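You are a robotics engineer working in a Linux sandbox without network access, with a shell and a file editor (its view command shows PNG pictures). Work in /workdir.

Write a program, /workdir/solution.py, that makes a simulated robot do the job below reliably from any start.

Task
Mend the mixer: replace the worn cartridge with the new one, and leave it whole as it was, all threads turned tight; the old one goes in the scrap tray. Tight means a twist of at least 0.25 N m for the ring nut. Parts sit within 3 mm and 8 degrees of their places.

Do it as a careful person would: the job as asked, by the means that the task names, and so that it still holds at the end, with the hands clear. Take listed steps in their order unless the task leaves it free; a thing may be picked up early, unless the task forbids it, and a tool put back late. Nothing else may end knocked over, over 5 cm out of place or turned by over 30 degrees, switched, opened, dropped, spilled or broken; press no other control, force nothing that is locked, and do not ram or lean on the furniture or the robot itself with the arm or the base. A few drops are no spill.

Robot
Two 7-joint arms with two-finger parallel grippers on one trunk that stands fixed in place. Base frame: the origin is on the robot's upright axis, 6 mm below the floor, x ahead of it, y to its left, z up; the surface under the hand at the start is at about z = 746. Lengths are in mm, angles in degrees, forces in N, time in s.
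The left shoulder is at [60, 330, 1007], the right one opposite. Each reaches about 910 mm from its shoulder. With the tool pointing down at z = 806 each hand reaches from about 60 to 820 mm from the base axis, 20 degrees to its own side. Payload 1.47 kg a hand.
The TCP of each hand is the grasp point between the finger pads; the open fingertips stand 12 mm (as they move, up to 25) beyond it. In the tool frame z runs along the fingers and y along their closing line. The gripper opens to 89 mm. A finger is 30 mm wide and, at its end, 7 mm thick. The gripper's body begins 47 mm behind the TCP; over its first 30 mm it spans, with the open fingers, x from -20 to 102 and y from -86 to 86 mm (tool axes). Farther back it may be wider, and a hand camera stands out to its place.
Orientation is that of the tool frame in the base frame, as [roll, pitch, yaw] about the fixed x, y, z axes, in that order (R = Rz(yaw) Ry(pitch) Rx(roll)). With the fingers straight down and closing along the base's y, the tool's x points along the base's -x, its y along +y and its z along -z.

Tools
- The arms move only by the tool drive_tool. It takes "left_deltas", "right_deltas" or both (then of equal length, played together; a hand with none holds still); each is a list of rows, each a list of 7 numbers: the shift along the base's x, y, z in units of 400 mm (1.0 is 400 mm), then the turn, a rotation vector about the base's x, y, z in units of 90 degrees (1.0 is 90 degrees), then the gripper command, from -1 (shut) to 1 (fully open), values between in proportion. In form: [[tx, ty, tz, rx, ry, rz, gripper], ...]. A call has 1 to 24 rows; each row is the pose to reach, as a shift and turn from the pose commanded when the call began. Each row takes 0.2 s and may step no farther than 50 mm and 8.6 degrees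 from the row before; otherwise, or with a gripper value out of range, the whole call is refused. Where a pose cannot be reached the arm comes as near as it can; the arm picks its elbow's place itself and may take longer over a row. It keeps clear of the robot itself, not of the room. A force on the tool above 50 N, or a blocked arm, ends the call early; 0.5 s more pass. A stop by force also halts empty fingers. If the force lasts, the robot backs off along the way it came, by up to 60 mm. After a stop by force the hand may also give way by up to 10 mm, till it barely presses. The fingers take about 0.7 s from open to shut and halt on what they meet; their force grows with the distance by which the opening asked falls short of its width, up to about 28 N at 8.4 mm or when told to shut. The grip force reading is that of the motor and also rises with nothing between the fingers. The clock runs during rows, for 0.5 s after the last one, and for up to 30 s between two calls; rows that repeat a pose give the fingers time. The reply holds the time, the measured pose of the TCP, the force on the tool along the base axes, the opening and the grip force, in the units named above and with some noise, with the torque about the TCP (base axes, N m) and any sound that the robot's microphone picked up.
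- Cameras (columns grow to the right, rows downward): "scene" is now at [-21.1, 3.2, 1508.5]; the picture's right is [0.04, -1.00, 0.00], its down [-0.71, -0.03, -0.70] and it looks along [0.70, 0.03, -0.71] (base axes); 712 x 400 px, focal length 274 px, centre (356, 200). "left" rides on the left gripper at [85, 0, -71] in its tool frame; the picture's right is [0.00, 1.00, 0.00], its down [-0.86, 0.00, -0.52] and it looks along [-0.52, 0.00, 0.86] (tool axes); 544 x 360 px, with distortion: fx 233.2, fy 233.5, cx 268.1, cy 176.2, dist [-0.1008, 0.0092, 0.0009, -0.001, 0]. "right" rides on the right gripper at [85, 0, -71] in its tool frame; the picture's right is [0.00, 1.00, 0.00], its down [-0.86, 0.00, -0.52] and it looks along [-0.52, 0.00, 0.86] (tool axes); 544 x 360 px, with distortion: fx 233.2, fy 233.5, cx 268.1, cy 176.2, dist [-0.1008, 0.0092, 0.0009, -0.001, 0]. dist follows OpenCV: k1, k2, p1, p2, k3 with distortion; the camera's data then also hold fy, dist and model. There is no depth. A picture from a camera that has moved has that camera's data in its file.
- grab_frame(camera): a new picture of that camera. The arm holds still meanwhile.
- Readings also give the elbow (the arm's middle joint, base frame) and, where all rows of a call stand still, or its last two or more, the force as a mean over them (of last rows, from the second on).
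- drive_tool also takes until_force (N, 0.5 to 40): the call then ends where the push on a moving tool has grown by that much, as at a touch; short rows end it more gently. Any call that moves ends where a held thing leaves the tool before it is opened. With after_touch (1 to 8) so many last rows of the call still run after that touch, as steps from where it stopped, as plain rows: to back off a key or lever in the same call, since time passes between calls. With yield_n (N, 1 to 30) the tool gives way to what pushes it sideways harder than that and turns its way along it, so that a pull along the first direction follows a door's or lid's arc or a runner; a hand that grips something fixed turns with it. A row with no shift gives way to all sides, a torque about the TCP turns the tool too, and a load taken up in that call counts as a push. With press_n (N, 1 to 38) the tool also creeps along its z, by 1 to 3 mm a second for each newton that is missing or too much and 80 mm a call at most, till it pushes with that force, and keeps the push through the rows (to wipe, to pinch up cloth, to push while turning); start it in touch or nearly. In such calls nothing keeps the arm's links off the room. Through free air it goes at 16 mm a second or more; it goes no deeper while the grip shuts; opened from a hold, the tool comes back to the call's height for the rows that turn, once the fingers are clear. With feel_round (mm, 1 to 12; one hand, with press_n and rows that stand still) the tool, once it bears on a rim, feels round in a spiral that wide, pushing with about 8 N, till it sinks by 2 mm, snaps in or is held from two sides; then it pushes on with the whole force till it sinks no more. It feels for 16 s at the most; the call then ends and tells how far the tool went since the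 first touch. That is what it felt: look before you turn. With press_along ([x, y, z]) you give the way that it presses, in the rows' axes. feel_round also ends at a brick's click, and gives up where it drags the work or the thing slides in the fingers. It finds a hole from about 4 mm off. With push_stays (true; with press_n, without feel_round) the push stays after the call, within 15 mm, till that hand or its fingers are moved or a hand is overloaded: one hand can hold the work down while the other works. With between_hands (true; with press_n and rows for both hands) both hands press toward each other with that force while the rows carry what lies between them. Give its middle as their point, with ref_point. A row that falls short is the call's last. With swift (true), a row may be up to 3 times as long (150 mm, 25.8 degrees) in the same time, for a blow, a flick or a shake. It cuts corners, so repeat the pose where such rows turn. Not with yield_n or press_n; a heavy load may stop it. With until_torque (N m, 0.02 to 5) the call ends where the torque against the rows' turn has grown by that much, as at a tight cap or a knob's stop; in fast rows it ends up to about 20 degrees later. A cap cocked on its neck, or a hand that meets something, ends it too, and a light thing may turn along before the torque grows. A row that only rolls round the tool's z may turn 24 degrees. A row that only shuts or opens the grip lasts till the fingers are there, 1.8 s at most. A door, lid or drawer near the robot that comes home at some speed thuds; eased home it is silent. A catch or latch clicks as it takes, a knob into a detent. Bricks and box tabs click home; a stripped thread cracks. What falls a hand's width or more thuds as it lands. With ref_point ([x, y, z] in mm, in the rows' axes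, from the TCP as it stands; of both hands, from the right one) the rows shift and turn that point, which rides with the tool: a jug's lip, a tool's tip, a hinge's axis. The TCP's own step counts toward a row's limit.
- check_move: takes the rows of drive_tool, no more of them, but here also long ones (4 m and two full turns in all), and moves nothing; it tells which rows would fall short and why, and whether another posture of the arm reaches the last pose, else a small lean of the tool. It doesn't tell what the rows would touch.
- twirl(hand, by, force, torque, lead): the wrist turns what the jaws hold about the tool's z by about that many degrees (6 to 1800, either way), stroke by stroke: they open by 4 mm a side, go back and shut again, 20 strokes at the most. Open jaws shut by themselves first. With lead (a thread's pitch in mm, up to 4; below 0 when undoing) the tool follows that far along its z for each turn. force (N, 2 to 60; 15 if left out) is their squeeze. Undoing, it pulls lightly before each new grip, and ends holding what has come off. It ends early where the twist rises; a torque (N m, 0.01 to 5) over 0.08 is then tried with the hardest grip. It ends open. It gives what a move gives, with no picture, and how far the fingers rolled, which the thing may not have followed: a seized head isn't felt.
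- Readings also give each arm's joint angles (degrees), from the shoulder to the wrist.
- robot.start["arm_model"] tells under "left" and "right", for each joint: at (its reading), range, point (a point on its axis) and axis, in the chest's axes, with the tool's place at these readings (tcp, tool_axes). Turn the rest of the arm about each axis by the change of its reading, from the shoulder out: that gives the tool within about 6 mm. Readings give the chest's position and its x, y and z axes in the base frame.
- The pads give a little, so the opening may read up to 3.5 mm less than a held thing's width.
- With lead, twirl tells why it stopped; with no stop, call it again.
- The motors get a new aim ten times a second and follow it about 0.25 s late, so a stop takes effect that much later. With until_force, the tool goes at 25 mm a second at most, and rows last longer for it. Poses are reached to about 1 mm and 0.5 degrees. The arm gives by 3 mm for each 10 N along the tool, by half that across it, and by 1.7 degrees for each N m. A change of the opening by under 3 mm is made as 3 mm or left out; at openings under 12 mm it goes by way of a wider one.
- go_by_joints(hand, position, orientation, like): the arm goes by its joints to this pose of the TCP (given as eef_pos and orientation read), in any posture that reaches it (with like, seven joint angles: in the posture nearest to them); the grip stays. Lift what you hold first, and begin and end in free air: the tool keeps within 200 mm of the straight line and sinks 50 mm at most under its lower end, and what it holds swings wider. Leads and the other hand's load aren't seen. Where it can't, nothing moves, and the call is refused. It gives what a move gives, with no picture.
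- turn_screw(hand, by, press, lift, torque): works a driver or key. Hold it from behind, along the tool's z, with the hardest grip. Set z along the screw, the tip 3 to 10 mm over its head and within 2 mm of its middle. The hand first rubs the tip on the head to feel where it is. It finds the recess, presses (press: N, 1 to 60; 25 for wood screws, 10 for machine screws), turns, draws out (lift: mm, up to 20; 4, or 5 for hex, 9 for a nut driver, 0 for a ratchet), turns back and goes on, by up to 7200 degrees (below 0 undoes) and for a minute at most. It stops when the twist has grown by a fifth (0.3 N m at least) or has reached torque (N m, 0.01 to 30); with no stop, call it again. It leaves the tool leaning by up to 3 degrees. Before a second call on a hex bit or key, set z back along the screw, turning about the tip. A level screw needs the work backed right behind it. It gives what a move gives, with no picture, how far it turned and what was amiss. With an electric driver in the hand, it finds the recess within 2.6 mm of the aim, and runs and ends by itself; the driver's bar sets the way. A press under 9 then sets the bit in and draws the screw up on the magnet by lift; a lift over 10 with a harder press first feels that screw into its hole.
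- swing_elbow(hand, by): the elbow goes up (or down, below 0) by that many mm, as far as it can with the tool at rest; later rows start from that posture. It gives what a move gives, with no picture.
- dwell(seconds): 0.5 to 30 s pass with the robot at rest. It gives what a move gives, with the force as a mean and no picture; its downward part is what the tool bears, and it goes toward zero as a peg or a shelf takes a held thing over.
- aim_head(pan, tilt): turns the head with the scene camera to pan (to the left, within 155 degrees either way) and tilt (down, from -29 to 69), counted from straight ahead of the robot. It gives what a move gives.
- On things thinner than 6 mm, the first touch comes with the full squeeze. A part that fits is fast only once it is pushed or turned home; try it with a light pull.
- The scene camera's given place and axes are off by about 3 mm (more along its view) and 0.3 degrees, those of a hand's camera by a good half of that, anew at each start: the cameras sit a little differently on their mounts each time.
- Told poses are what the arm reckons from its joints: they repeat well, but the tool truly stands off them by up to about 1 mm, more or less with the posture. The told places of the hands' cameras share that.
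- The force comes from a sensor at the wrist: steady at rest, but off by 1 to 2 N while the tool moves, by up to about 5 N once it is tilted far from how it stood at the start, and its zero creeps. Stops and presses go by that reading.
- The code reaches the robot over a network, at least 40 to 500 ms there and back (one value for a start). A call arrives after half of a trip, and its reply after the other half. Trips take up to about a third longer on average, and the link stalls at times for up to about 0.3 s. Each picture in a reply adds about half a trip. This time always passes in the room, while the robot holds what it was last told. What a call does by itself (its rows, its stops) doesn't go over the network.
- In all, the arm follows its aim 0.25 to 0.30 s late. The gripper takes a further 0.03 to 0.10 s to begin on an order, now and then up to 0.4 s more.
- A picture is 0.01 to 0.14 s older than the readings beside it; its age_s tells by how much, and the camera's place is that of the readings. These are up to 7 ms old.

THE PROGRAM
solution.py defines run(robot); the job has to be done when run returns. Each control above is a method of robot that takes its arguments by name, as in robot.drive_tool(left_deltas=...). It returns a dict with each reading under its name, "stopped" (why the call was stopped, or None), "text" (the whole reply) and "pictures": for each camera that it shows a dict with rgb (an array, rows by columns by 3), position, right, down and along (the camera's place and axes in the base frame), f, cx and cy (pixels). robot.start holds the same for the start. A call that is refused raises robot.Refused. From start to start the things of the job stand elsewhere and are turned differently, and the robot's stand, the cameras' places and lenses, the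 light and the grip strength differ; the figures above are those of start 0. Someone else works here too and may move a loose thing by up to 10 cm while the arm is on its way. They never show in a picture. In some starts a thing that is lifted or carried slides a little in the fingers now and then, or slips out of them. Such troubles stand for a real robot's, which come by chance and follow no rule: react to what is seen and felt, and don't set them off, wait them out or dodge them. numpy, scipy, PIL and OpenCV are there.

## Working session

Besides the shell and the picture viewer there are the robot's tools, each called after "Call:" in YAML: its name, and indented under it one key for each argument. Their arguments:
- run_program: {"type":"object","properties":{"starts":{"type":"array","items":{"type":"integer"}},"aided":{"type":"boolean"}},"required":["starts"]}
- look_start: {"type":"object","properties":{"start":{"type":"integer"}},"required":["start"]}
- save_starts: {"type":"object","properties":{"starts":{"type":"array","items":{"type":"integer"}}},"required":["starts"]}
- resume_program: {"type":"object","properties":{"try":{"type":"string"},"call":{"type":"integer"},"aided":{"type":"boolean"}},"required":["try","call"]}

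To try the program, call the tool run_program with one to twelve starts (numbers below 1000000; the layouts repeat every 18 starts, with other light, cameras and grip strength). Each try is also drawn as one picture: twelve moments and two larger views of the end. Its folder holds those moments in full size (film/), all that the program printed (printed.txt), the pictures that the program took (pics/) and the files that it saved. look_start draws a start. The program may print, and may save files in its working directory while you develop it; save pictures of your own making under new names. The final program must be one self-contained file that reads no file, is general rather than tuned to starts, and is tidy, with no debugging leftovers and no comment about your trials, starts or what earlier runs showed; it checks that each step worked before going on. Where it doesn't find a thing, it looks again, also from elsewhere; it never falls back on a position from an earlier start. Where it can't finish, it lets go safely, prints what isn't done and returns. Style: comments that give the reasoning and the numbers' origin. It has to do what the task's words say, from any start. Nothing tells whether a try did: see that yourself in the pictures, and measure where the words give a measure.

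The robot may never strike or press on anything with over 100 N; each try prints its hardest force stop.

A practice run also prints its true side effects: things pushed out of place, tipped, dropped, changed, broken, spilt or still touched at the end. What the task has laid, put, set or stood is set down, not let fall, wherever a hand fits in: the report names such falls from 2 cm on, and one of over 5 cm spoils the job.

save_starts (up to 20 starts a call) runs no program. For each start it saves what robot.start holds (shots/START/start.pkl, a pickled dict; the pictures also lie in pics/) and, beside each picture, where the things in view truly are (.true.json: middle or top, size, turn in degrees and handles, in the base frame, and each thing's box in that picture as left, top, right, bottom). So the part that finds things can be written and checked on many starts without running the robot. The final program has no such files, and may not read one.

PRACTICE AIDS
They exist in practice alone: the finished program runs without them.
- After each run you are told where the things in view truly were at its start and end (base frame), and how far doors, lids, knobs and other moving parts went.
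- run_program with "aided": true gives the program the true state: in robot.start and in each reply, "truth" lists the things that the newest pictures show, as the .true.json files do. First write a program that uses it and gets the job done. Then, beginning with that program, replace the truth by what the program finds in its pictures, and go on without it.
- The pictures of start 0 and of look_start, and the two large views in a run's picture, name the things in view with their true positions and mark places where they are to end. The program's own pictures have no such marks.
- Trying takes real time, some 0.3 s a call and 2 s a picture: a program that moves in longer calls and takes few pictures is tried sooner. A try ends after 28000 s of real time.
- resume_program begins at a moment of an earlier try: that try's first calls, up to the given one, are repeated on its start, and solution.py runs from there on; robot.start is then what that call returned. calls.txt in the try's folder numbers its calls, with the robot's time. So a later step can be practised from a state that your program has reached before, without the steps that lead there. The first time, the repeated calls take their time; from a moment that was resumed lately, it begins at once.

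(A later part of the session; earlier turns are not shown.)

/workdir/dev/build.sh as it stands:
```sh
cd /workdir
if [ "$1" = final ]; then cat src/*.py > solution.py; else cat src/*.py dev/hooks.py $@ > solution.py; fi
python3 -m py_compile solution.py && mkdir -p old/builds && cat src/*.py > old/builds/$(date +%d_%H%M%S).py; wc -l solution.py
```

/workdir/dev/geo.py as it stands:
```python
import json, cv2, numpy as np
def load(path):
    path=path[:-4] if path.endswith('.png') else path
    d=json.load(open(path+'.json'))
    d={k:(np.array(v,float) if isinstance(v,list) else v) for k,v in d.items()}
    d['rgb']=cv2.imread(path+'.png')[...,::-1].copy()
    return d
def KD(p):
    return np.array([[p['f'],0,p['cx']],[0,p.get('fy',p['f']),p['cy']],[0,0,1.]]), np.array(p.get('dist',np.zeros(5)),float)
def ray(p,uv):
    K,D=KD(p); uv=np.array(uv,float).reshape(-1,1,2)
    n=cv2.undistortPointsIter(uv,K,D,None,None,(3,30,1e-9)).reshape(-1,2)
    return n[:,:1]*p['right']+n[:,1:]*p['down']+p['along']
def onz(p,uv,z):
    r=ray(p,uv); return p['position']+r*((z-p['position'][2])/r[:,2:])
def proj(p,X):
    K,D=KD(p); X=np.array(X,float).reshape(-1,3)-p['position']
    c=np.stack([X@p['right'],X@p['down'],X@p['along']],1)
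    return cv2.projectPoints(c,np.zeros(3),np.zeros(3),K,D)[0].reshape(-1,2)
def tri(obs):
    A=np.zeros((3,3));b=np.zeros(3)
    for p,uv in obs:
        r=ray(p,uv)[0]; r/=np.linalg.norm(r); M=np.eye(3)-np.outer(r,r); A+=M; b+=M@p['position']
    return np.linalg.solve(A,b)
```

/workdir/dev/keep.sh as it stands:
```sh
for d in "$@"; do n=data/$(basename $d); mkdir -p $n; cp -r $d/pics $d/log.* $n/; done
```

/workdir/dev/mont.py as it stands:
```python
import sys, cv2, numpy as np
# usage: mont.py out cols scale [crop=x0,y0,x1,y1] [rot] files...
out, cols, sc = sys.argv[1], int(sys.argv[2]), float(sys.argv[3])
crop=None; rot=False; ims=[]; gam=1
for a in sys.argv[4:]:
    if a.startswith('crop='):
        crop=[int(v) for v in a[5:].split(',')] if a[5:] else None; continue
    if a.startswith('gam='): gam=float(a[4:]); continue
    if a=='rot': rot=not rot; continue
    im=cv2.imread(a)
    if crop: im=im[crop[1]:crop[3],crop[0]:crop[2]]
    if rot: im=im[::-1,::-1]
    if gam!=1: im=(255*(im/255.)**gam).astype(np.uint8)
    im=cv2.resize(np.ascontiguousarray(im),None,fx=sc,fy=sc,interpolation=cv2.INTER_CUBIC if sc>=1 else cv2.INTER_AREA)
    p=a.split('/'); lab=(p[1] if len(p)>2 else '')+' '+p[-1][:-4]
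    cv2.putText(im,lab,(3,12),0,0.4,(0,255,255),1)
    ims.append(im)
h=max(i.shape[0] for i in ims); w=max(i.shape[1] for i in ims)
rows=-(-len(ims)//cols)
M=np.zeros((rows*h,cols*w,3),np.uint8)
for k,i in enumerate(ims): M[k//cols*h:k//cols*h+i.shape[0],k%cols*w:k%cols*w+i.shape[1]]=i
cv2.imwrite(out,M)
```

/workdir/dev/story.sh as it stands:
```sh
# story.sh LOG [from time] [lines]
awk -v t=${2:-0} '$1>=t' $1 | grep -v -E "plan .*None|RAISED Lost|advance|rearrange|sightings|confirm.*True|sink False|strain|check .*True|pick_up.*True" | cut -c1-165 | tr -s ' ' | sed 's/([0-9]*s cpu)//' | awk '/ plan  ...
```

```bash
cd /workdir; sh dev/build.sh; cat dev/hooks.py | head -120; df -h /workdir | tail -1
```

```text
1836 solution.py


# ================= dev hooks (logging only)
import json, time, functools, traceback
np.set_printoptions(suppress=True, precision=1, linewidth=200)
_LOG, _TRUTH, _S = [], {}, dict(t=0, n=0, stack=[], job=None, pic=0)
_F, _J = open('log.txt', 'w'), open('log.joints', 'w')
_NAMES = {'lever': 'tap lever', 'dome': 'dome cover', 'stop ring': 'hot stop ring'}
def log(*a):
    print('%4.0f c%3d p%2d' % (_S['t'], _S['n'], len(_LOG) - 1), ' ' * len(_S['stack']), *a, file=_F, flush=True)
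def _ps(P):
    return 'None' if P is None else '%s h%.1f t%.1f' % (place_of(P), heading_of(P), tilt_of(P))
def _err(thing, P):
    t = _TRUTH.get(_NAMES.get(thing.name, thing.name))
    if not t or P is None: return ''
    pts = thing.shape.points; c = moved(P, (pts.min(0) + pts.max(0)) / 2 + (0.7 * UP if thing.name == 'lever' else 0))
    return 'ERR %s yaw %.1f truetilt %s' % (c - t['centre'], wrap(heading_of(P) - t['yaw'] + 90), t.get('tilt'))
def _wrap(cls, name, after=None):
    f = getattr(cls, name)
    @functools.wraps(f)
    def g(self, *a, **k):
        _S['stack'].append(name + ''.join(' ' + x.name for x in a if isinstance(x, Thing))); t0 = time.process_time()
        if isinstance(self, Bench): _S['job'] = self
        try:
            r = f(self, *a, **k)
        except Exception as e:
            log(_S['stack'].pop(), 'RAISED', repr(e)); raise
        dt = time.process_time() - t0
        tag = _S['stack'].pop()
        log(tag, after(self, r, *a, **k) if after else r, '(%.0fs cpu)' % dt if dt > 4 else '')
        return r
    setattr(cls, name, g)
_note, _look = Hand.note, Hand.look
def _n(self, reply):
    _S['t'] = reply['t']; _S['n'] += 1 if 'arm_model' not in reply else 0
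    extra = [l for l in reply['text'].split('\n') if l and not l.startswith(('left_', 'right_', 'chest', 'head', 't:'))]
    extra = [l for l in extra if 'as much as was asked' not in l and 'joints allow' not in l and 'so far' not in l]
    if extra and _S['n']: log('  said:', ' | '.join(extra)[:170])
    _S['gf'] = reply[self.side + '_gripper_force']
    _note(self, reply)
    w = self.wrist(self.pose); print(_S['n'], self.side, *place_of(self.pose).round(), round(180 - tilt_of(self.pose)), '|', *self.joints.round(), '|', *np.round([w.side, w.bend, w.roll * self.sign, self.spare_reach(self.pose)]), file=_J, flush=True)
    if self.joints[3] < 30: log('  ELBOW', self.joints, round(self.spare_reach(self.pose), 1))
Hand.note = _n
class _Spy:
    def __init__(self, robot): self.robot = robot
    def __getattr__(self, k): return getattr(self.robot, k)
    def grab_frame(self, **k):
        r = self.robot.grab_frame(**k); _S['n'] += 1; _S['truth'] = r.pop('truth', [])
        _TRUTH.clear(); _TRUTH.update({t['name']: t for t in _S['truth']})
        return r
def _l(self):
    v = _look(self); j = _S['job']
    _LOG.append(dict(tag='/'.join(_S['stack'][2:] or _S['stack']), side=self.side, place=place_of(self.pose).tolist(), axes=self.pose[:3, :3].tolist(), width=self.width, truth=_S['truth'], call=_S['n'],
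                     load=self.load and self.load.name, grip=self.load and self.load.grip.tolist(), level=j.table.level, scale=_S.get('scale'),
                     poses={t.name: t.pose.tolist() for t in j.table.things if t.pose is not None}))
    return v
Hand.look = _l
def _mv(self, r, part, *a, **k):
    if not r: return None
    g = r.grip
    return '%s cost %.0f side %.0f lean %.0f -> %s' % (r.hand.side, r.cost, heading_of(g), math.degrees(math.atan2(g[2, 0], -g[2, 2])), _ps(r.target))
def _tap(self, r, *a):
    _S['scale'] = r
    return '%s %s true %s' % (r, self.tap and _ps(self.tap.pose), _TRUTH.get('dome cover', {}).get('centre'))
def _gap(self):
    return ' gap %.1f' % ((self.pose @ inv(self.load.grip))[2, 3] - (self.load.home[2, 3] if apart(self.pose, self.load.home) < 30 else _S['job'].table.level)) if self.load else ''
_reg = Job.regard
def _r(self, part, view):
    _S['old'] = part.grip
    return _reg(self, part, view)
Job.regard = _r
_wrap(Bench, 'survey', lambda *a: ''); _wrap(Bench, 'measure_tap', _tap)
for _k in ('find', 'check'): _wrap(Bench, _k, lambda s, r, t, *a: '%s m%.2f %s %s' % (r, _S.get('match', 0), _ps(t.pose), _err(t, t.pose)))
_tf = Thing.fit
def _f(self, *a, **k):
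    r = _tf(self, *a, **k); _S['fits'] = (_S.get('fits', []) + [r])[-1500:]
    return r
Thing.fit = _f
def _setp(self, p):
    self._p = p
    for q, m in _S.get('fits', []):
        if q is p: _S['match'] = m
Thing.pose = property(lambda self: self._p, _setp)
_wrap(Job, 'plan', _mv)
_sc = Shape.scores
def _scs(self, pose, view, shifts):
    r = _sc(self, pose, view, shifts)
    if _S['stack'] and _S['stack'][-1].startswith('seated'):
        k = r.argmax(); log('   rise %.2f score %.0f next %.0f' % (shifts[k, 2], r[k], r[np.abs(shifts[:, 2] - shifts[k, 2]) > 2.5].max()))
    return r
Shape.scores = _scs
_sf = Shape.fit
def _sff(self, *a, **k):
    r = _sf(self, *a, **k)
    if _S['stack'] and _S['stack'][-1].startswith('hand_over'): log('   hand_over sees', place_of(r[0]) - place_of(a[0]), 'm%.2f' % r[1])
    _S['sm'] = (_S.get('sm', []) + [r[1]])[-5:]
    return r
Shape.fit = _sff
_wrap(Bench, 'sightings', lambda s, r, t, *a: ' '.join('%.2f:%d,%d,%d:t%d' % (m, *place_of(P), tilt_of(P)) for P, m in r[:5]))
_wrap(Bench, 'confirm'); _wrap(StopRing, 'read_face', lambda s, r, v: 'DROPPED-FACE %s m%.2f %s %s' % (r, _S['fits'][-1][1], _ps(s.pose), _err(s, s.pose)))
_wrap(Job, 'regard', lambda s, r, p, v: 'm%.2f d%s rot%s %s' % (max(_S['sm']), place_of(inv(p.grip)) - place_of(inv(_S['old'])), rotvec_of(inv(p.grip) @ _S['old']), _err(p, v.tool @ inv(p.grip))))
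_wrap(Job, 'grasp', lambda s, r, p, h: '%s dw %.1f F %s' % (r, h.width - p.width, _S['gf']))
for _k in 'bring advance pick_up set_down take_off unscrew slide_on fasten push_in tighten press_home seated hand_over push_out make_room rearrange inspect'.split():
    if hasattr(Job, _k): _wrap(Job, _k)
_se = Hand.settle
def _sett(self, pose, *a):
    r = _se(self, pose, *a)
    if self.stopped or not r: log('  settle blocked', r, place_of(pose) - place_of(self.pose), self.force - self.idle_force)
    return r
Hand.settle = _sett
_wrap(Hand, 'sink', lambda s, r, *a: '%s%s' % (r, _gap(s)))
_st = Hand.strain
def _s(self, way, limit, done):
    _S['tr'] = []
    def d(g, l):
        _S['tr'].append((g, l, norm((self.force - self.idle_force)[:2]))); return done(g, l)
    return _st(self, way, limit, d)
Hand.strain = _s
_wrap(Hand, 'strain', lambda s, r, w, *a: '%+d %s n%d gone %.1f peak %.1f side %.1f%s' % (w, r, len(_S['tr']), _S['tr'][-1][0], *np.max(_S['tr'], 0)[1:], _gap(s)))
_run = run
/dev/vda        252G  9.7G   72G  12% /
```

Call:
run_program:
  starts: [359,360,361,362,363,364,365,366,367,368,369,370]
  aided: true

```text
start 359: the program ran to its end; ended at 851 s after 345 calls; force stops 0; side effects: none; picture: runs/070_start359/film.png
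truly, at the start (base frame, mm): new cartridge middle [648.0, -88.0, 786.0], turned 77.0 degrees; dome cover middle [686.0, 119.0, 852.0], turned -88.0 degrees; tap lever middle [655.0, 118.0, 886.0], turned -88.0 degrees; scrap top [788.0, -75.0, 752.0], turned -97.0 degrees
truly, at the end (base frame, mm): dome cover middle [686.0, 119.0, 852.0], turned -88.0 degrees; tap lever middle [655.0, 118.0, 886.0], turned -88.0 degrees; worn cartridge middle [789.0, -74.0, 790.0], turned -51.0 degrees; scrap top [788.0, -75.0, 752.0], turned -97.0 degrees

start 360: the program ran to its end; ended at 858 s after 362 calls; force stops 0; side effects: none; picture: runs/070_start360/film.png
truly, at the start (base frame, mm): new cartridge middle [689.0, -25.0, 781.0], turned 138.0 degrees; dome cover middle [703.0, 111.0, 842.0], turned -91.0 degrees; tap lever middle [673.0, 111.0, 874.0], turned -91.0 degrees; scrap top [674.0, -177.0, 749.0], turned -114.0 degrees; scrap tray middle [674.0, -177.0, 759.0], turned -114.0 degrees
truly, at the end (base frame, mm): dome cover middle [703.0, 111.0, 842.0], turned -93.0 degrees; tap lever middle [673.0, 111.0, 874.0], turned -91.0 degrees; worn cartridge middle [673.0, -177.0, 784.0], turned -116.0 degrees; scrap top [674.0, -177.0, 749.0], turned -114.0 degrees

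start 361: the program ran to its end; ended at 787 s after 317 calls; force stops 0; side effects: none; picture: runs/070_start361/film.png
truly, at the start (base frame, mm): new cartridge middle [722.0, -26.0, 779.0], turned 88.0 degrees; dome cover middle [680.0, 137.0, 844.0], turned -88.0 degrees; tap lever middle [649.0, 136.0, 878.0], turned -88.0 degrees; scrap top [611.0, -83.0, 746.0], turned -5.0 degrees; scrap tray middle [611.0, -83.0, 756.0], turned -5.0 degrees
truly, at the end (base frame, mm): dome cover middle [680.0, 137.0, 844.0], turned -88.0 degrees; tap lever middle [649.0, 136.0, 878.0], turned -88.0 degrees; worn cartridge middle [612.0, -84.0, 783.0], turned -113.0 degrees; scrap top [611.0, -83.0, 746.0], turned -5.0 degrees

start 362: the program ran to its end; ended at 705 s after 305 calls; force stops 0; side effects: none; picture: runs/070_start362/film.png
truly, at the start (base frame, mm): new cartridge middle [693.0, 118.0, 770.0], turned -87.0 degrees; dome cover middle [690.0, 208.0, 830.0], turned -92.0 degrees; tap lever middle [661.0, 209.0, 862.0], turned -92.0 degrees; scrap top [568.0, 48.0, 740.0], turned -85.0 degrees; scrap tray middle [568.0, 48.0, 749.0], turned -85.0 degrees
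truly, at the end (base frame, mm): dome cover middle [690.0, 208.0, 830.0], turned -92.0 degrees; tap lever middle [661.0, 209.0, 862.0], turned -92.0 degrees; worn cartridge middle [569.0, 48.0, 774.0], turned -114.0 degrees; scrap top [568.0, 48.0, 740.0], turned -85.0 degrees

start 363: the program ran to its end; ended at 778 s after 373 calls; force stops 0; side effects: none; picture: runs/070_start363/film.png
truly, at the start (base frame, mm): new cartridge middle [642.0, -207.0, 768.0], turned -112.0 degrees; dome cover middle [710.0, 128.0, 831.0], turned -88.0 degrees; tap lever middle [680.0, 127.0, 864.0], turned -88.0 degrees; scrap top [806.0, -190.0, 736.0], turned -76.0 degrees
truly, at the end (base frame, mm): dome cover middle [710.0, 128.0, 831.0], turned -87.0 degrees; tap lever middle [680.0, 127.0, 864.0], turned -88.0 degrees; worn cartridge middle [807.0, -188.0, 772.0], turned -151.0 degrees; scrap top [806.0, -190.0, 736.0], turned -76.0 degrees

start 364: the program ran to its end; ended at 737 s after 323 calls; force stops 0; side effects: none; picture: runs/070_start364/film.png
truly, at the start (base frame, mm): new cartridge middle [657.0, -19.0, 770.0], turned -110.0 degrees; dome cover middle [717.0, 88.0, 832.0], turned -92.0 degrees; tap lever middle [688.0, 90.0, 864.0], turned -92.0 degrees; scrap top [584.0, -162.0, 739.0], turned 55.0 degrees; scrap tray middle [584.0, -162.0, 748.0], turned 55.0 degrees
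truly, at the end (base frame, mm): dome cover middle [717.0, 88.0, 832.0], turned -92.0 degrees; tap lever middle [688.0, 90.0, 864.0], turned -94.0 degrees; worn cartridge middle [584.0, -159.0, 774.0], turned -110.0 degrees; scrap top [584.0, -162.0, 739.0], turned 55.0 degrees

start 365: the program ran to its end; ended at 817 s after 304 calls; force stops 0; side effects: none; picture: runs/070_start365/film.png
truly, at the start (base frame, mm): new cartridge middle [551.0, -18.0, 771.0], turned 152.0 degrees; dome cover middle [676.0, 149.0, 834.0], turned -89.0 degrees; tap lever middle [646.0, 149.0, 867.0], turned -89.0 degrees; scrap top [689.0, -28.0, 739.0], turned 24.0 degrees; scrap tray middle [689.0, -28.0, 748.0], turned 24.0 degrees
truly, at the end (base frame, mm): dome cover middle [676.0, 149.0, 834.0], turned -89.0 degrees; tap lever middle [646.0, 148.0, 867.0], turned -88.0 degrees; worn cartridge middle [689.0, -26.0, 775.0], turned -96.0 degrees; scrap top [689.0, -28.0, 739.0], turned 24.0 degrees

start 366: the program ran to its end; ended at 1033 s after 453 calls; force stops 0; side effects: none; picture: runs/070_start366/film.png
truly, at the start (base frame, mm): new cartridge middle [765.0, 81.0, 765.0], turned 43.0 degrees; dome cover middle [690.0, 224.0, 828.0], turned -91.0 degrees; tap lever middle [661.0, 225.0, 860.0], turned -91.0 degrees; scrap top [531.0, 154.0, 734.0], turned 50.0 degrees; scrap tray middle [531.0, 154.0, 743.0], turned 50.0 degrees
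truly, at the end (base frame, mm): dome cover middle [690.0, 224.0, 828.0], turned -91.0 degrees; tap lever middle [661.0, 224.0, 860.0], turned -90.0 degrees; worn cartridge middle [531.0, 156.0, 769.0], turned -100.0 degrees; scrap top [531.0, 154.0, 734.0], turned 50.0 degrees

start 367: the program ran to its end; ended at 799 s after 370 calls; force stops 0; side effects: none; picture: runs/070_start367/film.png
truly, at the start (base frame, mm): new cartridge middle [541.0, 259.0, 769.0], turned 147.0 degrees; dome cover middle [669.0, 238.0, 831.0], turned -87.0 degrees; tap lever middle [639.0, 237.0, 864.0], turned -87.0 degrees; scrap top [510.0, 54.0, 737.0], turned -13.0 degrees; scrap tray middle [510.0, 54.0, 747.0], turned -13.0 degrees
truly, at the end (base frame, mm): dome cover middle [669.0, 238.0, 831.0], turned -89.0 degrees; tap lever middle [639.0, 237.0, 864.0], turned -88.0 degrees; worn cartridge middle [511.0, 53.0, 773.0], turned -118.0 degrees; scrap top [510.0, 54.0, 737.0], turned -13.0 degrees

start 368: the program ran to its end; ended at 855 s after 338 calls; force stops 0; side effects: none; picture: runs/070_start368/film.png
truly, at the start (base frame, mm): new cartridge middle [714.0, -126.0, 770.0], turned 112.0 degrees; dome cover middle [669.0, 180.0, 831.0], turned -87.0 degrees; tap lever middle [641.0, 178.0, 862.0], turned -87.0 degrees; scrap top [685.0, 32.0, 740.0], turned -103.0 degrees
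truly, at the end (base frame, mm): dome cover middle [669.0, 180.0, 831.0], turned -87.0 degrees; tap lever middle [641.0, 179.0, 862.0], turned -88.0 degrees; worn cartridge middle [685.0, 32.0, 774.0], turned -101.0 degrees; scrap top [685.0, 32.0, 740.0], turned -103.0 degrees

start 369: the program ran to its end; ended at 774 s after 361 calls; force stops 0; side effects: none; picture: runs/070_start369/film.png
truly, at the start (base frame, mm): new cartridge middle [527.0, -64.0, 775.0], turned -45.0 degrees; dome cover middle [723.0, 163.0, 840.0], turned -92.0 degrees; tap lever middle [693.0, 164.0, 873.0], turned -92.0 degrees; scrap top [692.0, -88.0, 742.0], turned -79.0 degrees
truly, at the end (base frame, mm): dome cover middle [723.0, 163.0, 840.0], turned -92.0 degrees; tap lever middle [693.0, 164.0, 873.0], turned -92.0 degrees; worn cartridge middle [690.0, -87.0, 779.0], turned -108.0 degrees; scrap top [692.0, -88.0, 742.0], turned -79.0 degrees

start 370: the program ran to its end; ended at 1135 s after 408 calls; force stops 0; side effects: none; picture: runs/070_start370/film.png
truly, at the start (base frame, mm): new cartridge middle [722.0, 24.0, 776.0], turned -36.0 degrees; dome cover middle [719.0, 161.0, 840.0], turned -96.0 degrees; tap lever middle [689.0, 164.0, 874.0], turned -96.0 degrees; scrap top [582.0, -149.0, 743.0], turned -124.0 degrees; scrap tray middle [582.0, -149.0, 753.0], turned -124.0 degrees
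truly, at the end (base frame, mm): new cartridge middle [718.0, 161.0, 838.0], turned -95.0 degrees; dome cover middle [719.0, 161.0, 840.0], turned -100.0 degrees; tap lever middle [800.0, 265.0, 757.0], turned -129.0 degrees; worn cartridge middle [582.0, -145.0, 780.0], turned -119.0 degrees; scrap top [582.0, -149.0, 743.0], turned -124.0 degrees
Stopped: no hand can get at the lever. Not done: lever to the tap.
```

```bash
cd /workdir; N=12 python3 dev/brief.py 070 | cut -c1-200 | head -90; tail -60 runs/070_start370/log.txt | cut -c1-200
```

```text
== 070_start359  851 c345 p43  END cpu 131
c 98 p14 strain +1 False n2 gone 0 peak 6 side 2 gap 0 
c102 p14 strain +1 False n2 gone 0 peak 6 side 2 gap 5 
== 070_start360  858 c362 p49  END cpu 79
c 93 p16 find stop ring m0.87 [607 195 743] h179 t0 ERR [0 -1 -2] yaw 46 tt 0 
c104 p16 strain +1 False n2 gone 0 peak 5 side 2 gap 0 
c108 p16 strain +1 False n2 gone 0 peak 6 side 2 gap 4 
c212 p30 find ring nut m0.90 [502 310 745] h178 t0 ERR [ 0 0 0] yaw -13 tt 0 
c249 p36 read_face DROPPED-FACE True m0.74 [608 195 746] h0 t0 ERR [ 0 -1 1] yaw -133 tt 0 
== 070_start361  786 c317 p39  END cpu 118
c 93 p14 strain +1 False n2 gone 0 peak 5 side 2 gap 0 
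c 97 p14 strain +1 False n2 gone 0 peak 6 side 2 gap 4 
== 070_start362  705 c305 p39  END cpu 80
c 91 p14 strain +1 False n2 gone 0 peak 5 side 3 gap 0 
c 95 p14 strain +1 False n2 gone 0 peak 5 side 3 gap 4 
== 070_start363  778 c373 p47  END cpu 163
c102 p14 strain +1 False n3 gone 0 peak 11 side 5 gap 0 
c106 p14 strain +1 False n2 gone 0 peak 6 side 2 gap 4 
c178 p23 check new True m0.63 [ 645 -209 737] h-20 t0 ERR [ 4 -2 5] yaw -178 tt 0 
c181 p24 check new True m0.45 [ 646 -209 737] h-16 t0 ERR [ 5 -3 5] yaw -174 tt 0 
c189 p25 regard new m0.75 d[0 0 0 ] rot[0 0 1] ERR [-3 0 -1] yaw -172 tt 0 
== 070_start364  737 c323 p39  END cpu 85
c 99 p14 strain +1 False n3 gone 0 peak 12 side 3 gap 0 
c103 p14 strain +1 False n2 gone 0 peak 5 side 1 gap 4 
== 070_start365  817 c304 p39  END cpu 131
c 90 p14 strain +1 False n2 gone 0 peak 6 side 3 gap 0 
c 94 p14 strain +1 False n2 gone 0 peak 6 side 2 gap 5 
== 070_start366 1033 c453 p68  END cpu 186
c 96 p14 strain +1 False n2 gone 0 peak 5 side 2 gap 0 
c100 p14 strain +1 False n2 gone 0 peak 5 side 3 gap 4 
c193 p28 find new m0.84 [ 492 -103 745] h128 t90 ERR [-1 0 -2 ] yaw -90 tt 90 
c203 p30 settle blocked False [0 2 -2] [ 0 0 0 ]
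c215 p34 find new m0.78 [ 490 -101 747] h128 t90 ERR [0 0 2] yaw -90 tt 90 
c241 p39 hand_over sees [1 1 2] m0.57
c248 p39 hand_over new 
c251 p40 regard new m0.67 d[-1 0 0 ] rot[0 0 -2] ERR [0 0 1] yaw -5 tt 2 
c296 p45 rise -0.75 score 51 next 41
c323 p51 find ring nut m0.93 [495 2 728] h180 t0 ERR [ 0 1 -1] yaw 178 tt 0 
c373 p58 sink False gap -2 
== 070_start367  799 c370 p49  END cpu 107
c 97 p14 strain +1 False n2 gone 0 peak 6 side 3 gap 0 
c101 p14 strain +1 False n2 gone 0 peak 5 side 3 gap 4 
c186 p28 find new m0.83 [407 -48 733] h-150 t0 ERR [0 0 0] yaw 0 tt 0 
== 070_start368  855 c338 p43  END cpu 127
c 98 p14 strain +1 False n2 gone 0 peak 5 side 3 gap 0 
c103 p14 strain +1 False n3 gone 0 peak 10 side 5 gap 5 
== 070_start369  774 c361 p50  END cpu 121
c 93 p14 strain +1 False n2 gone 0 peak 6 side 4 gap 0 
c 97 p14 strain +1 False n2 gone 0 peak 6 side 2 gap 4 
c202 p28 find ring nut m0.93 [517 396 738] h178 t0 ERR [0 0 -1] yaw -179 tt 0 
c296 p40 rise 1.50 score 74 next 54
c311 p43 slide_on lever False 
== 070_start370 1135 c408 p64  END cpu 314
c 90 p14 strain +1 False n2 gone 0 peak 6 side 2 gap 0 
c 94 p14 strain +1 False n2 gone 0 peak 6 side 2 gap 4 
c163 p24 find new m0.85 [654 20 756] h-165 t90 ERR [0 0 -1] yaw -91 tt 90 
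c190 p30 find new m0.84 [694 14 757] h-168 t90 ERR [-1 0 0] yaw 90 tt 90 
c370 p56 find lever m0.54 [780 270 761] h36 t90 ERR [-2 0 0] yaw -90 tt 90 
c370 p56 make_room lever False 
c387 p60 find lever m0.67 [788 255 758] h43 t90 ERR [-1 0 -3] yaw -90 tt 90 
c387 p60 push_out lever True 
... 3 more
c404 p64 make_room lever False 
c404 p64 push_out lever False 
c404 p64 make_room lever False 
c404 p64 push_out lever False 
1111 c404 p64     plan lever left cost 21 side 112 lean -90 -> [553.   45.  760.9] h81.4 t90.0 
1111 c404 p64     plan lever None 
1111 c404 p64     plan lever left cost 27 side 90 lean -90 -> [553.   45.  760.9] h111.4 t90.0 
1111 c404 p64     plan lever None 
1111 c404 p64     plan lever left cost 33 side 90 lean -90 -> [553.   45.  760.9] h141.4 t90.0 
1111 c404 p64     plan lever None 
1111 c404 p64     plan lever left cost 37 side 49 lean -90 -> [553.   45.  760.9] h171.4 t90.0 
1111 c404 p64     plan lever None 
1111 c404 p64     plan lever left cost 41 side 49 lean -90 -> [553.   45.  760.9] h-158.6 t90.0 
1111 c404 p64     plan lever None 
1111 c404 p64     plan lever left cost 45 side 49 lean -90 -> [553.   45.  760.9] h-128.6 t90.0 
1111 c404 p64     plan lever None 
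1111 c404 p64     plan lever left cost 42 side 112 lean -90 -> [541.   60.  760.9] h-98.6 t90.0 
1111 c404 p64     plan lever None 
1111 c404 p64     plan lever left cost 39 side 112 lean -90 -> [553.   45.  760.9] h-68.6 t90.0 
1111 c404 p64     plan lever None 
1111 c404 p64     plan lever left cost 35 side 112 lean -90 -> [553.   45.  760.9] h-38.6 t90.0 
1111 c404 p64     plan lever None 
1111 c404 p64     plan lever left cost 29 side 49 lean -90 -> [577.   12.  760.9] h-8.6 t90.0 
1111 c404 p64     plan lever None 
1111 c404 p64     plan lever left cost 23 side 49 lean -90 -> [532.   33.  760.9] h21.4 t90.0 
1111 c404 p64     plan lever None 
1111 c404 p64     make_room lever False 
1111 c404 p64     push_out lever False 
1111 c404 p64    rearrange lever None (4s cpu)
1111 c404 p64   advance lever False (4s cpu)
1111 c404 p64    plan lever None 
1111 c404 p64     plan lever None 
1111 c404 p64     plan lever None 
1111 c404 p64     plan lever None 
1111 c404 p64     plan lever left cost 21 side 68 lean -90 -> [565.   15.  760.9] h51.4 t90.0 
1111 c404 p64     plan lever None 
1111 c404 p64     plan lever left cost 21 side 112 lean -90 -> [553.   45.  760.9] h81.4 t90.0 
1111 c404 p64     plan lever None 
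1111 c404 p64     plan lever left cost 27 side 90 lean -90 -> [553.   45.  760.9] h111.4 t90.0 
1111 c404 p64     plan lever None 
1111 c404 p64     plan lever left cost 33 side 90 lean -90 -> [553.   45.  760.9] h141.4 t90.0 
1111 c404 p64     plan lever None 
1111 c404 p64     plan lever left cost 37 side 49 lean -90 -> [553.   45.  760.9] h171.4 t90.0 
1111 c404 p64     plan lever None 
1111 c404 p64     plan lever left cost 41 side 49 lean -90 -> [553.   45.  760.9] h-158.6 t90.0 
1111 c404 p64     plan lever None 
1111 c404 p64     plan lever left cost 45 side 49 lean -90 -> [553.   45.  760.9] h-128.6 t90.0 
1111 c404 p64     plan lever None 
1111 c404 p64     plan lever left cost 42 side 112 lean -90 -> [541.   60.  760.9] h-98.6 t90.0 
1111 c404 p64     plan lever None 
1111 c404 p64     plan lever left cost 39 side 112 lean -90 -> [553.   45.  760.9] h-68.6 t90.0 
1111 c404 p64     plan lever None 
1111 c404 p64     plan lever left cost 35 side 112 lean -90 -> [553.   45.  760.9] h-38.6 t90.0 
1111 c404 p64     plan lever None 
1111 c404 p64     plan lever left cost 29 side 49 lean -90 -> [577.   12.  760.9] h-8.6 t90.0 
1111 c404 p64     plan lever None 
1111 c404 p64     plan lever left cost 23 side 49 lean -90 -> [532.   33.  760.9] h21.4 t90.0 
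1111 c404 p64     plan lever None 
1111 c404 p64     make_room lever False 
1111 c404 p64     push_out lever False 
1111 c404 p64    rearrange lever RAISED Trouble('no hand can get at the lever')
1111 c404 p64   advance lever RAISED Trouble('no hand can get at the lever')
1111 c404 p64  bring lever RAISED Trouble('no hand can get at the lever')
1135 c408 p64  END cpu 314
```

View /workdir/runs/070_start370/film.png

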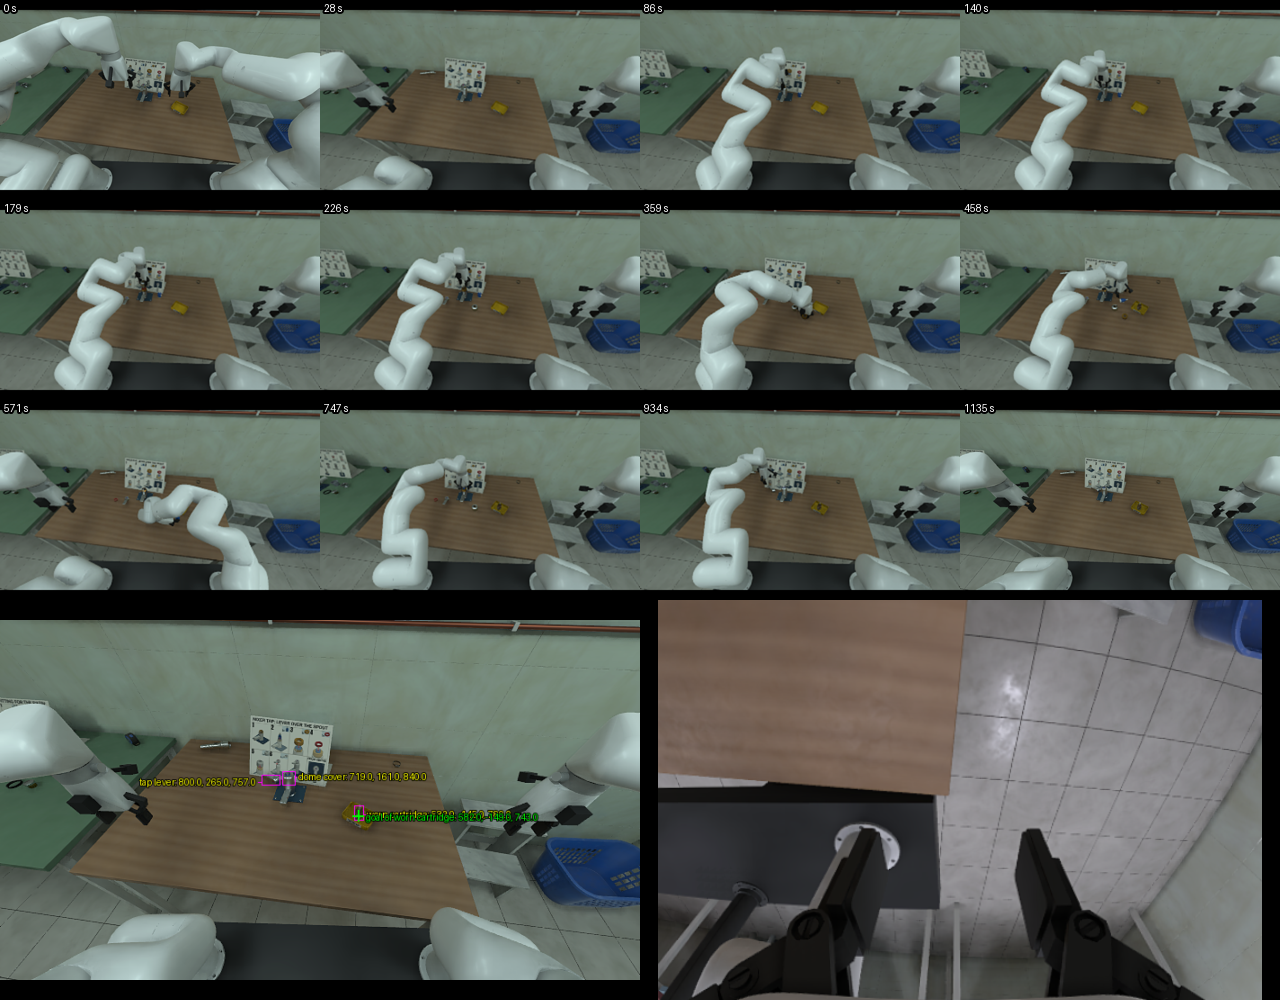

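```bash
cd /workdir; sh dev/story.sh runs/070_start370/log.txt 880 50 | cut -c1-190; ls runs/070_start370/pics | tail -24; cat dev/t18.py; cat dev/mkresume.py
```

```text
 884 c356 p52 grasp lever True dw 0.0 F 27.9 
 891 c360 p52 said: heard: thud | stopped in row 14 (left hand): the held thing left the tool; the commanded pose is now the measured one
 943 c370 p56 find lever None m0.54 [779.5 269.5 760.9] h36.1 t90.0 ERR [-1.6 0.4 -0.2] yaw -89.9 truetilt 90 
 943 c370 p56 plan lever left cost 26 side 49 lean -90 -> [580. -6. 760.9] h6.1 t90.0 
 943 c370 p56 make_room lever False 
1028 c387 p60 find lever None m0.67 [787.9 255.4 758.5] h43.4 t90.0 ERR [-1. -0.1 -2.6] yaw -89.6 truetilt 90 
1028 c387 p60 push_out lever True 
1028 c387 p60 plan lever left cost 25 side 49 lean -90 -> [574. -9. 760.9] h13.4 t90.0 
1028 c387 p60 make_room lever False 
1111 c404 p64 find lever None m0.76 [792.2 233.1 760.9] h51.4 t90.0 ERR [-1.1 -0.2 -0.2] yaw -89.6 truetilt 90 
1111 c404 p64 push_out lever True 
1111 c404 p64 plan lever left cost 23 side 49 lean -90 -> [532. 33. 760.9] h21.4 t90.0 
1111 c404 p64 make_room lever False 
1111 c404 p64 push_out lever False 
1111 c404 p64 plan lever left cost 23 side 49 lean -90 -> [532. 33. 760.9] h21.4 t90.0 
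1111 c404 p64 make_room lever False 
1111 c404 p64 push_out lever False 
1111 c404 p64 bring lever RAISED Trouble('no hand can get at the lever')
1135 c408 p64 END cpu 314
401_left.json
401_left.png
403_left.json
403_left.png
406_left.json
406_left.png
409_left.json
409_left.png
419_left.json
419_left.png
422_left.json
422_left.png
424_left.json
424_left.png
427_left.json
427_left.png
438_left.json
438_left.png
440_left.json
440_left.png
443_left.json
443_left.png
446_left.json
446_left.png
from lib import *
# raw + overlay at the pose logged next: NAME run:k,k ...
A,B=[],[]
for a in sys.argv[2:]:
    d,ks=a.split(':'); L=session(runs(d)[0])
    for k in map(int,ks.split(',')):
        e=L[k]; T=things(L)[sys.argv[1]]; v=view(e)
        j=k+1
        while j<len(L)-1 and L[j]['tag']==e['tag'] and 'confirm' in e['tag']: j+=1
        n=L[min(j,len(L)-1)]; P=np.array(n['poses'][T.name])
        if e['load']==T.name: P=v.tool@inv(np.array(e['grip']))
        t=seen_truth(e,T.name)
        c=np.array(t['centre']) if t else moved(P,T.tall/2*UP)
        q=v.project(c); h=max(T.radius*1.6,np.ptp(T.shape.points,axis=0).max()*0.7)*233/norm(c-v.eye)*float(os.environ.get('Z',1.0))
        kw=dict(box=np.array((q[0]-h,q[1]-h,q[0]+h,q[1]+h)),sc=300/(2*h),label=f'{d[-3:]} {k} {t and t.get("tilt")}')
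        A+=[draw(v,[],**kw)]; B+=[draw(v,[(T.shape,P)],**kw)]
ims=[]
for i in range(0,len(A),5): ims+=(A[i:i+5]+[A[0]*0]*5)[:5]+(B[i:i+5]+[A[0]*0]*5)[:5]
sheet(ims,5)
"""mkresume.py RUN k PART [n]: state of picture k of a logged run -> dev/resume.py, which finds PART and brings it to the tap"""
from cover import *
import base64, zlib
d=runs(sys.argv[1])[0]; L=session(d); j,T=job_of(d); e=L[int(sys.argv[2])]
told={x['side']:(inv(frame(x['place'],np.array(x['axes'])))@camera_pose(load(x['file']))).tolist() for x in L[:6]}
S=dict(known=j.table.known.tolist(),level=e['level'],scale=e['scale'],poses=e['poses'],told={k:v.tolist() for k,v in TOLD.items()},mount={x['side']:x['mount'].tolist() for x in L[:6]},shoulder={h.side:h.shoulder.tolist() for h in j.hands})
open('resume.py','w').write(f'''

import base64, zlib
_ST = json.loads(zlib.decompress(base64.b64decode({base64.b64encode(zlib.compress(json.dumps(S).encode()))!r})))
def _run(robot):
    st = robot.start; st['arm_model'] = {{s: dict(point=[np.subtract(p, st['chest position'])]) for s, p in _ST['shoulder'].items()}}
    st['pictures'] = {{s: dict(position=X, right=X, down=Y, along=UP) for s in ('left', 'right')}}
    j = _S['job'] = Job(robot); s = _S['scale'] = _ST['scale']; j.table.level, j.table.known, j.fitter = _ST['level'], np.uint8(_ST['known']), j.hands[1]
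    for h in j.hands: h.told_mount, h.mount = np.array(_ST['told'][h.side]), np.array(_ST['mount'][h.side])
    j.tap = Thing('tap', TAP, SLATE, (48, 4), (), s); T = {{t.name: t for t in (j.tap, j.tray, *make_parts(s))}}
    for n, t in T.items():
        t.pose = np.array(_ST['poses'][n]); j.table.things.append(t)
        if isinstance(t, Part): t.home = raised(j.tap.pose, t.seat)
    for h in j.hands: h.spout = moved(j.tap.pose, Shape(**SPOUT, scale=s).points)
    p = T[{sys.argv[3]!r}]; j.find(p)
    for _ in range({(sys.argv[4:] or [5])[0]}):
        if j.advance(p, 'tap'): break
_po2 = Job.push_out
def _po3(self, part):
    b = min(self.pushes(part), key=lambda p: p.cost, default=None)
    if b: log('PUSH', round(b.cost), b.hand.side, _ps(b.start), place_of(b.end) - place_of(b.start))
    return _po2(self, part)
Job.push_out = _po3
''')
```

```bash
cd /workdir; python3 dev/mont.py pics/m.png 3 0.8 runs/070_start370/pics/{401,406,419,424,438,443}_left.png; grep -v "plan lever" runs/070_start370/log.txt | awk '$1>=884' | cut -c1-180 | head -50
```

```text
 884 c356 p52     grasp lever True dw 0.0 F 27.9 
 887 c359 p52     strain +1 True n3 gone 5.3 peak 0.9 side 0.5 gap 5.1 
 887 c359 p52    pick_up lever True 
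 891 c360 p52       said: heard: thud | stopped in row 14 (left hand): the held thing left the tool; the commanded pose is now the measured one
 891 c360 p52    slide_on lever RAISED Lost()
 891 c360 p52   advance lever RAISED Lost()
 898 c365 p54    sightings lever 0.61:780,269,760:t89 (41s cpu)
 943 c370 p56     sightings lever 0.54:779,269,760:t89 (6s cpu)
 943 c370 p56    confirm lever True (6s cpu)
 943 c370 p56   find lever None m0.54 [779.5 269.5 760.9] h36.1 t90.0 ERR [-1.6  0.4 -0.2] yaw -89.9 truetilt 90 (47s cpu)
 943 c370 p56     make_room lever False 
 964 c373 p56      sink False 
 984 c382 p58       sightings lever 0.66:787,255,760:t89 0.43:874,-93,739:t0 0.41:791,261,764:t180 (46s cpu)
1028 c387 p60        sightings lever 0.67:787,255,758:t89 (7s cpu)
1028 c387 p60       confirm lever True (7s cpu)
1028 c387 p60      find lever None m0.67 [787.9 255.4 758.5] h43.4 t90.0 ERR [-1.  -0.1 -2.6] yaw -89.6 truetilt 90 (53s cpu)
1028 c387 p60     push_out lever True (56s cpu)
1028 c387 p60    rearrange lever None (59s cpu)
1028 c387 p60   advance lever False (59s cpu)
1028 c387 p60     make_room lever False 
1048 c390 p60      sink False 
1067 c399 p62       sightings lever 0.69:792,233,760:t89 0.45:787,237,744:t5 0.40:788,236,764:t179 (51s cpu)
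1111 c404 p64        sightings lever 0.76:792,233,760:t89 0.41:789,238,739:t0 (7s cpu)
1111 c404 p64       confirm lever True (7s cpu)
1111 c404 p64      find lever None m0.76 [792.2 233.1 760.9] h51.4 t90.0 ERR [-1.1 -0.2 -0.2] yaw -89.6 truetilt 90 (58s cpu)
1111 c404 p64     push_out lever True (61s cpu)
1111 c404 p64    rearrange lever None (62s cpu)
1111 c404 p64   advance lever False (62s cpu)
1111 c404 p64     make_room lever False 
1111 c404 p64     push_out lever False 
1111 c404 p64    rearrange lever None (4s cpu)
1111 c404 p64   advance lever False (4s cpu)
1111 c404 p64     make_room lever False 
1111 c404 p64     push_out lever False 
1111 c404 p64    rearrange lever RAISED Trouble('no hand can get at the lever')
1111 c404 p64   advance lever RAISED Trouble('no hand can get at the lever')
1111 c404 p64  bring lever RAISED Trouble('no hand can get at the lever')
1135 c408 p64  END cpu 314
```

View /workdir/pics/m.png

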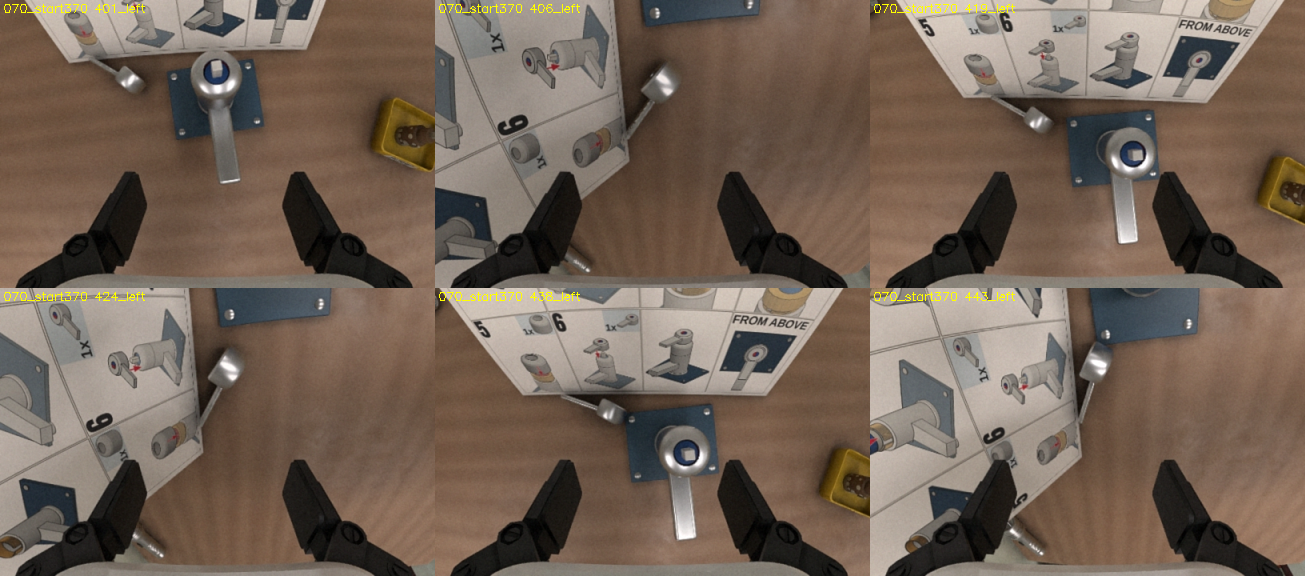

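```bash
cd /workdir/dev; cat cover.py; echo -----; cat cover3.py; echo -----; cat lib.py; echo ----; cat ed.py
```

```text
"""planning coverage for fallen parts"""
from lib import *
import random, time
class R: pass
def job_of(d):
    L=session(d); r=R(); r.start=pickle.load(open(ROOT+'/shots/0/start.pkl','rb')); j=Job(r)
    e=next(e for e in L if 'new cartridge' in e['poses']); j.table.level=e['level']; j.table.chart([view(x) for x in L[:6]])
    T=things(L); j.tap,j.tray,j.fitter=T['tap'],T['scrap tray'],j.hands[1]
    for n,t in T.items():
        t.pose=np.array(e['poses'][n])
        if isinstance(t,Part):
            t.home=raised(np.array(e['poses']['tap']),t.seat)
            if n!='new cartridge': t.pose=t.home
    for t in T.values(): j.table.enter(t)
    return j,T
def sample(j,T,name,face):
    order=['lever','dome','stop ring','ring nut','worn cartridge']
    for k,n in enumerate(order): T[n].pose=T[n].home if k>order.index(name) else standing((300,600,j.table.level))
    p=T[name]; rel=cv2.erode(j.table.relief([p]),disc(3))
    while True:
        r,a=random.uniform(40,100),random.uniform(-130,130)
        P=frame(moved(j.tap.pose@turn(a*UP),r*X))@turn(random.uniform(0,360)*UP)@p.faces()[face]
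        c=j.table.clearance(moved(P,p.shape.points),rel)
        if c>-7.5: p.pose=raised(P,3.7*(c<-3)); return p
if __name__=='__main__':
    random.seed(int(sys.argv[1])); F=[]; C=collections.defaultdict(collections.Counter)
    for d in runs('028')[int(sys.argv[1])%2::2]:
        j,T=job_of(d); out=[]
        j.take=lambda p,m: True
        j.hand_over=lambda p,h: out.append('pass')
        j.set_down=lambda p,h,t,*a: out.append('up' if tilt_of(t)<5 else 'aslies')
        def push(p):
            c,h,a,b=min(j.pushes(p),key=lambda x:x[0],default=[math.inf]*4)
            if c==math.inf: out.append('FAIL')
            else: out.append('push'); p.pose=frame(0.9*(place_of(b)-place_of(a)))@p.pose
        j.push_out=push
        for name,face in (('lever',0),('lever',1),('dome',0),('dome',1),('stop ring',0),('ring nut',2),('worn cartridge',1)):
            for _ in range(4):
                p=sample(j,T,name,face)
                if name=='lever' and face==1: p.pose=p.pose@turn(random.choice((-98,98))*UP)
                out.clear()
                while len(out)<4 and (not out or out[-1]=='push'): j.rearrange(p)
                C[name,face]['+'.join(out)]+=1
                if out[-1] in('FAIL','push'): F.append((d,name,{n:t.pose for n,t in T.items()})); print(d[-3:],name,face,place_of(inv(j.tap.pose)@p.pose).round(),round(heading_of(inv(j.tap.pose)@p.pose)))
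    for k,v in C.items(): print(k,dict(v))
    pickle.dump(F,open(f'/tmp/fail{sys.argv[1]}.pkl','wb'))
-----
from cover2 import *
F=pickle.load(open(f'fail{sys.argv[1]}.pkl','rb')); J={}; n=0; t0=time.time()
for d,name,state in F:
    if d not in J: J[d]=job_of(d)
    j,T=J[d]
    for k,P in state.items(): T[k].pose=P
    P=T[name].pose; out=trial(j,T[name]); ok=out[-1] not in('FAIL','push'); n+=ok
    print(d[-3:],name[:9],place_of(inv(j.tap.pose)@P)[:2].round(),len(out),'ok' if ok else out[-1],end=' | ')
print('\nsolved',n,'of',len(F),round(time.time()-t0))
-----
import sys, os, glob, json, pickle
sys.path.insert(0, os.path.dirname(__file__))
from data import entries, pick
from geo import load
ROOT = os.path.dirname(os.path.dirname(os.path.abspath(__file__)))
for f in sorted(glob.glob(ROOT + '/' + os.environ.get('SRC', 'src') + '/*.py')):
    exec(compile(open(f).read(), f, 'exec'))
np.set_printoptions(suppress=True, precision=2, linewidth=200)
_A = np.array([[0, -0.8561, -0.5168], [1, 0, 0], [0, -0.5168, 0.8561]])
TOLD = {'left': frame([84.79, -0.03, -71.78], _A), 'right': frame([84.9, 1.28, -68.76], _A)}
def rawview(e, mount=None):
    p = load(e['file']); t = TOLD[e['side']]
    return View(p, camera_pose(p) @ inv(t), t if mount is None else mount, e['width'])
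def truth(L):
    k = {}
    for e in L:
        for t in e['truth']: k[t['name']] = t
    return k
def draw(view, items, box=None, sc=4, gam=0.7, pad=12, label=''):
    P = [view.project(s.outline(p, view)[0]) for s, p in items]
    if box is None and not len(np.vstack(P)): box, sc = (0, 0, 544, 360), sc * 100 / 544
    if box is None:
        A = np.vstack(P); c = (A.min(0) + A.max(0)) / 2; h = (A.max(0) - A.min(0)).max() / 2 + pad
        box = (c[0] - h, c[1] - h, c[0] + h, c[1] + h); sc = sc * 100 / (2 * h)
    M = np.array([[sc, 0, -sc * box[0]], [0, sc, -sc * box[1]]], float)
    im = cv2.warpAffine((255 * (view.rgb[..., ::-1] / 255.) ** gam).astype(np.uint8), M, (round(sc * (box[2] - box[0])), round(sc * (box[3] - box[1]))), flags=cv2.INTER_CUBIC)
    for Q, col in zip(P, ((0, 255, 0), (255, 0, 255), (255, 255, 0), (0, 0, 255)) * 3):
        for q in Q: cv2.circle(im, tuple(int(round(v)) for v in (q - box[:2]) * sc), 1, col, -1)
    cv2.putText(im, label, (3, 12), 0, 0.45, (0, 255, 255), 1)
    return im
def sheet(ims, cols, out='pics/m.png'):
    h = max(i.shape[0] for i in ims); w = max(i.shape[1] for i in ims)
    M = np.zeros((-(-len(ims) // cols) * h, cols * w, 3), np.uint8)
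    for k, i in enumerate(ims): M[k // cols * h:k // cols * h + i.shape[0], k % cols * w:k % cols * w + i.shape[1]] = i if i.ndim == 3 else i[..., None]
    cv2.imwrite(os.path.join(ROOT, out), M)
SURV = sorted(glob.glob(ROOT + '/data/02[23]_*'))
def session(d):
    L = entries(d); M = {}
    for e in L:
        if e['side'] not in M and e['width'] > 88: M[e['side']] = true_mount(rawview(e))
    for e in L: e['mount'] = M[e['side']]
    return L
def view(e): return rawview(e, e['mount'])
def tune(mk, p, obs, names, span=1.5, step=0.1, only=None):
    """obs: (view, pose) ; coordinate scan on the model's numbers"""
    for k in only or names:
        ds = np.arange(-span, span + 1e-6, step); sc = []
        for d in ds:
            q = dict(p); q[k] += d; S = mk(q); t = 0; n = 0
            for v, P in obs:
                pts, nn = S.outline(P, v)
                if len(pts): t += np.sqrt(v.steepness(v.project(pts)[:, None], nn)).sum(); n += len(pts)
            sc.append(t / n)
        sc = np.convolve(np.pad(sc, 1, 'edge'), [.25, .5, .25], 'valid')
        p[k] = round(p[k] + ds[np.argmax(sc)], 2)
    return p
NAMES = {'lever': 'tap lever', 'dome': 'dome cover', 'stop ring': 'hot stop ring'}
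def things(L):
    s = L[-1]['scale']; T = {p.name: p for p in make_parts(s)}
    T['tap'] = Thing('tap', TAP, SLATE, (48, 4), (), s); T['scrap tray'] = Tray()
    return T
def true_pose(thing, t):
    P = standing(at(t['centre'], t['foot_top_z'][0]), t['yaw'] - 90 * (thing.name != 'scrap tray'))
    pts = thing.shape.points
    return P @ frame(-at((pts.min(0) + pts.max(0)) / 2, 0))
def seen_truth(e, name): return next((t for t in e['truth'] if t['name'] == NAMES.get(name, name)), None)
def runs(*pre): return [d for p in pre for d in sorted(glob.glob(ROOT + f'/data/{p}*'))]
----
import glob
def sub(old, new):
    hits = [f for f in sorted(glob.glob('/workdir/src/*.py')) + ['/workdir/dev/hooks.py'] if old in open(f).read()]
    assert len(hits) == 1 and open(hits[0]).read().count(old) == 1, (hits, old)
    s = open(hits[0]).read().replace(old, new); open(hits[0], 'w').write(s)
def method(name, new, cls=None):
    """replaces a whole method or function"""
    import re
    for f in sorted(glob.glob('/workdir/src/*.py')):
        s = open(f).read(); k = s.find('class ' + cls) if cls else 0
        if k < 0: continue
        m = re.search(r'^( *)def ' + name + r'\(.*?\n(?:(?:\1 .*)?\n)*', s[k:], re.M)
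        if m:
            old = m.group(0).rstrip('\n')
            open(f, 'w').write(s[:k] + s[k:].replace(old, new.strip('\n'), 1)); return
    raise KeyError(name)
```

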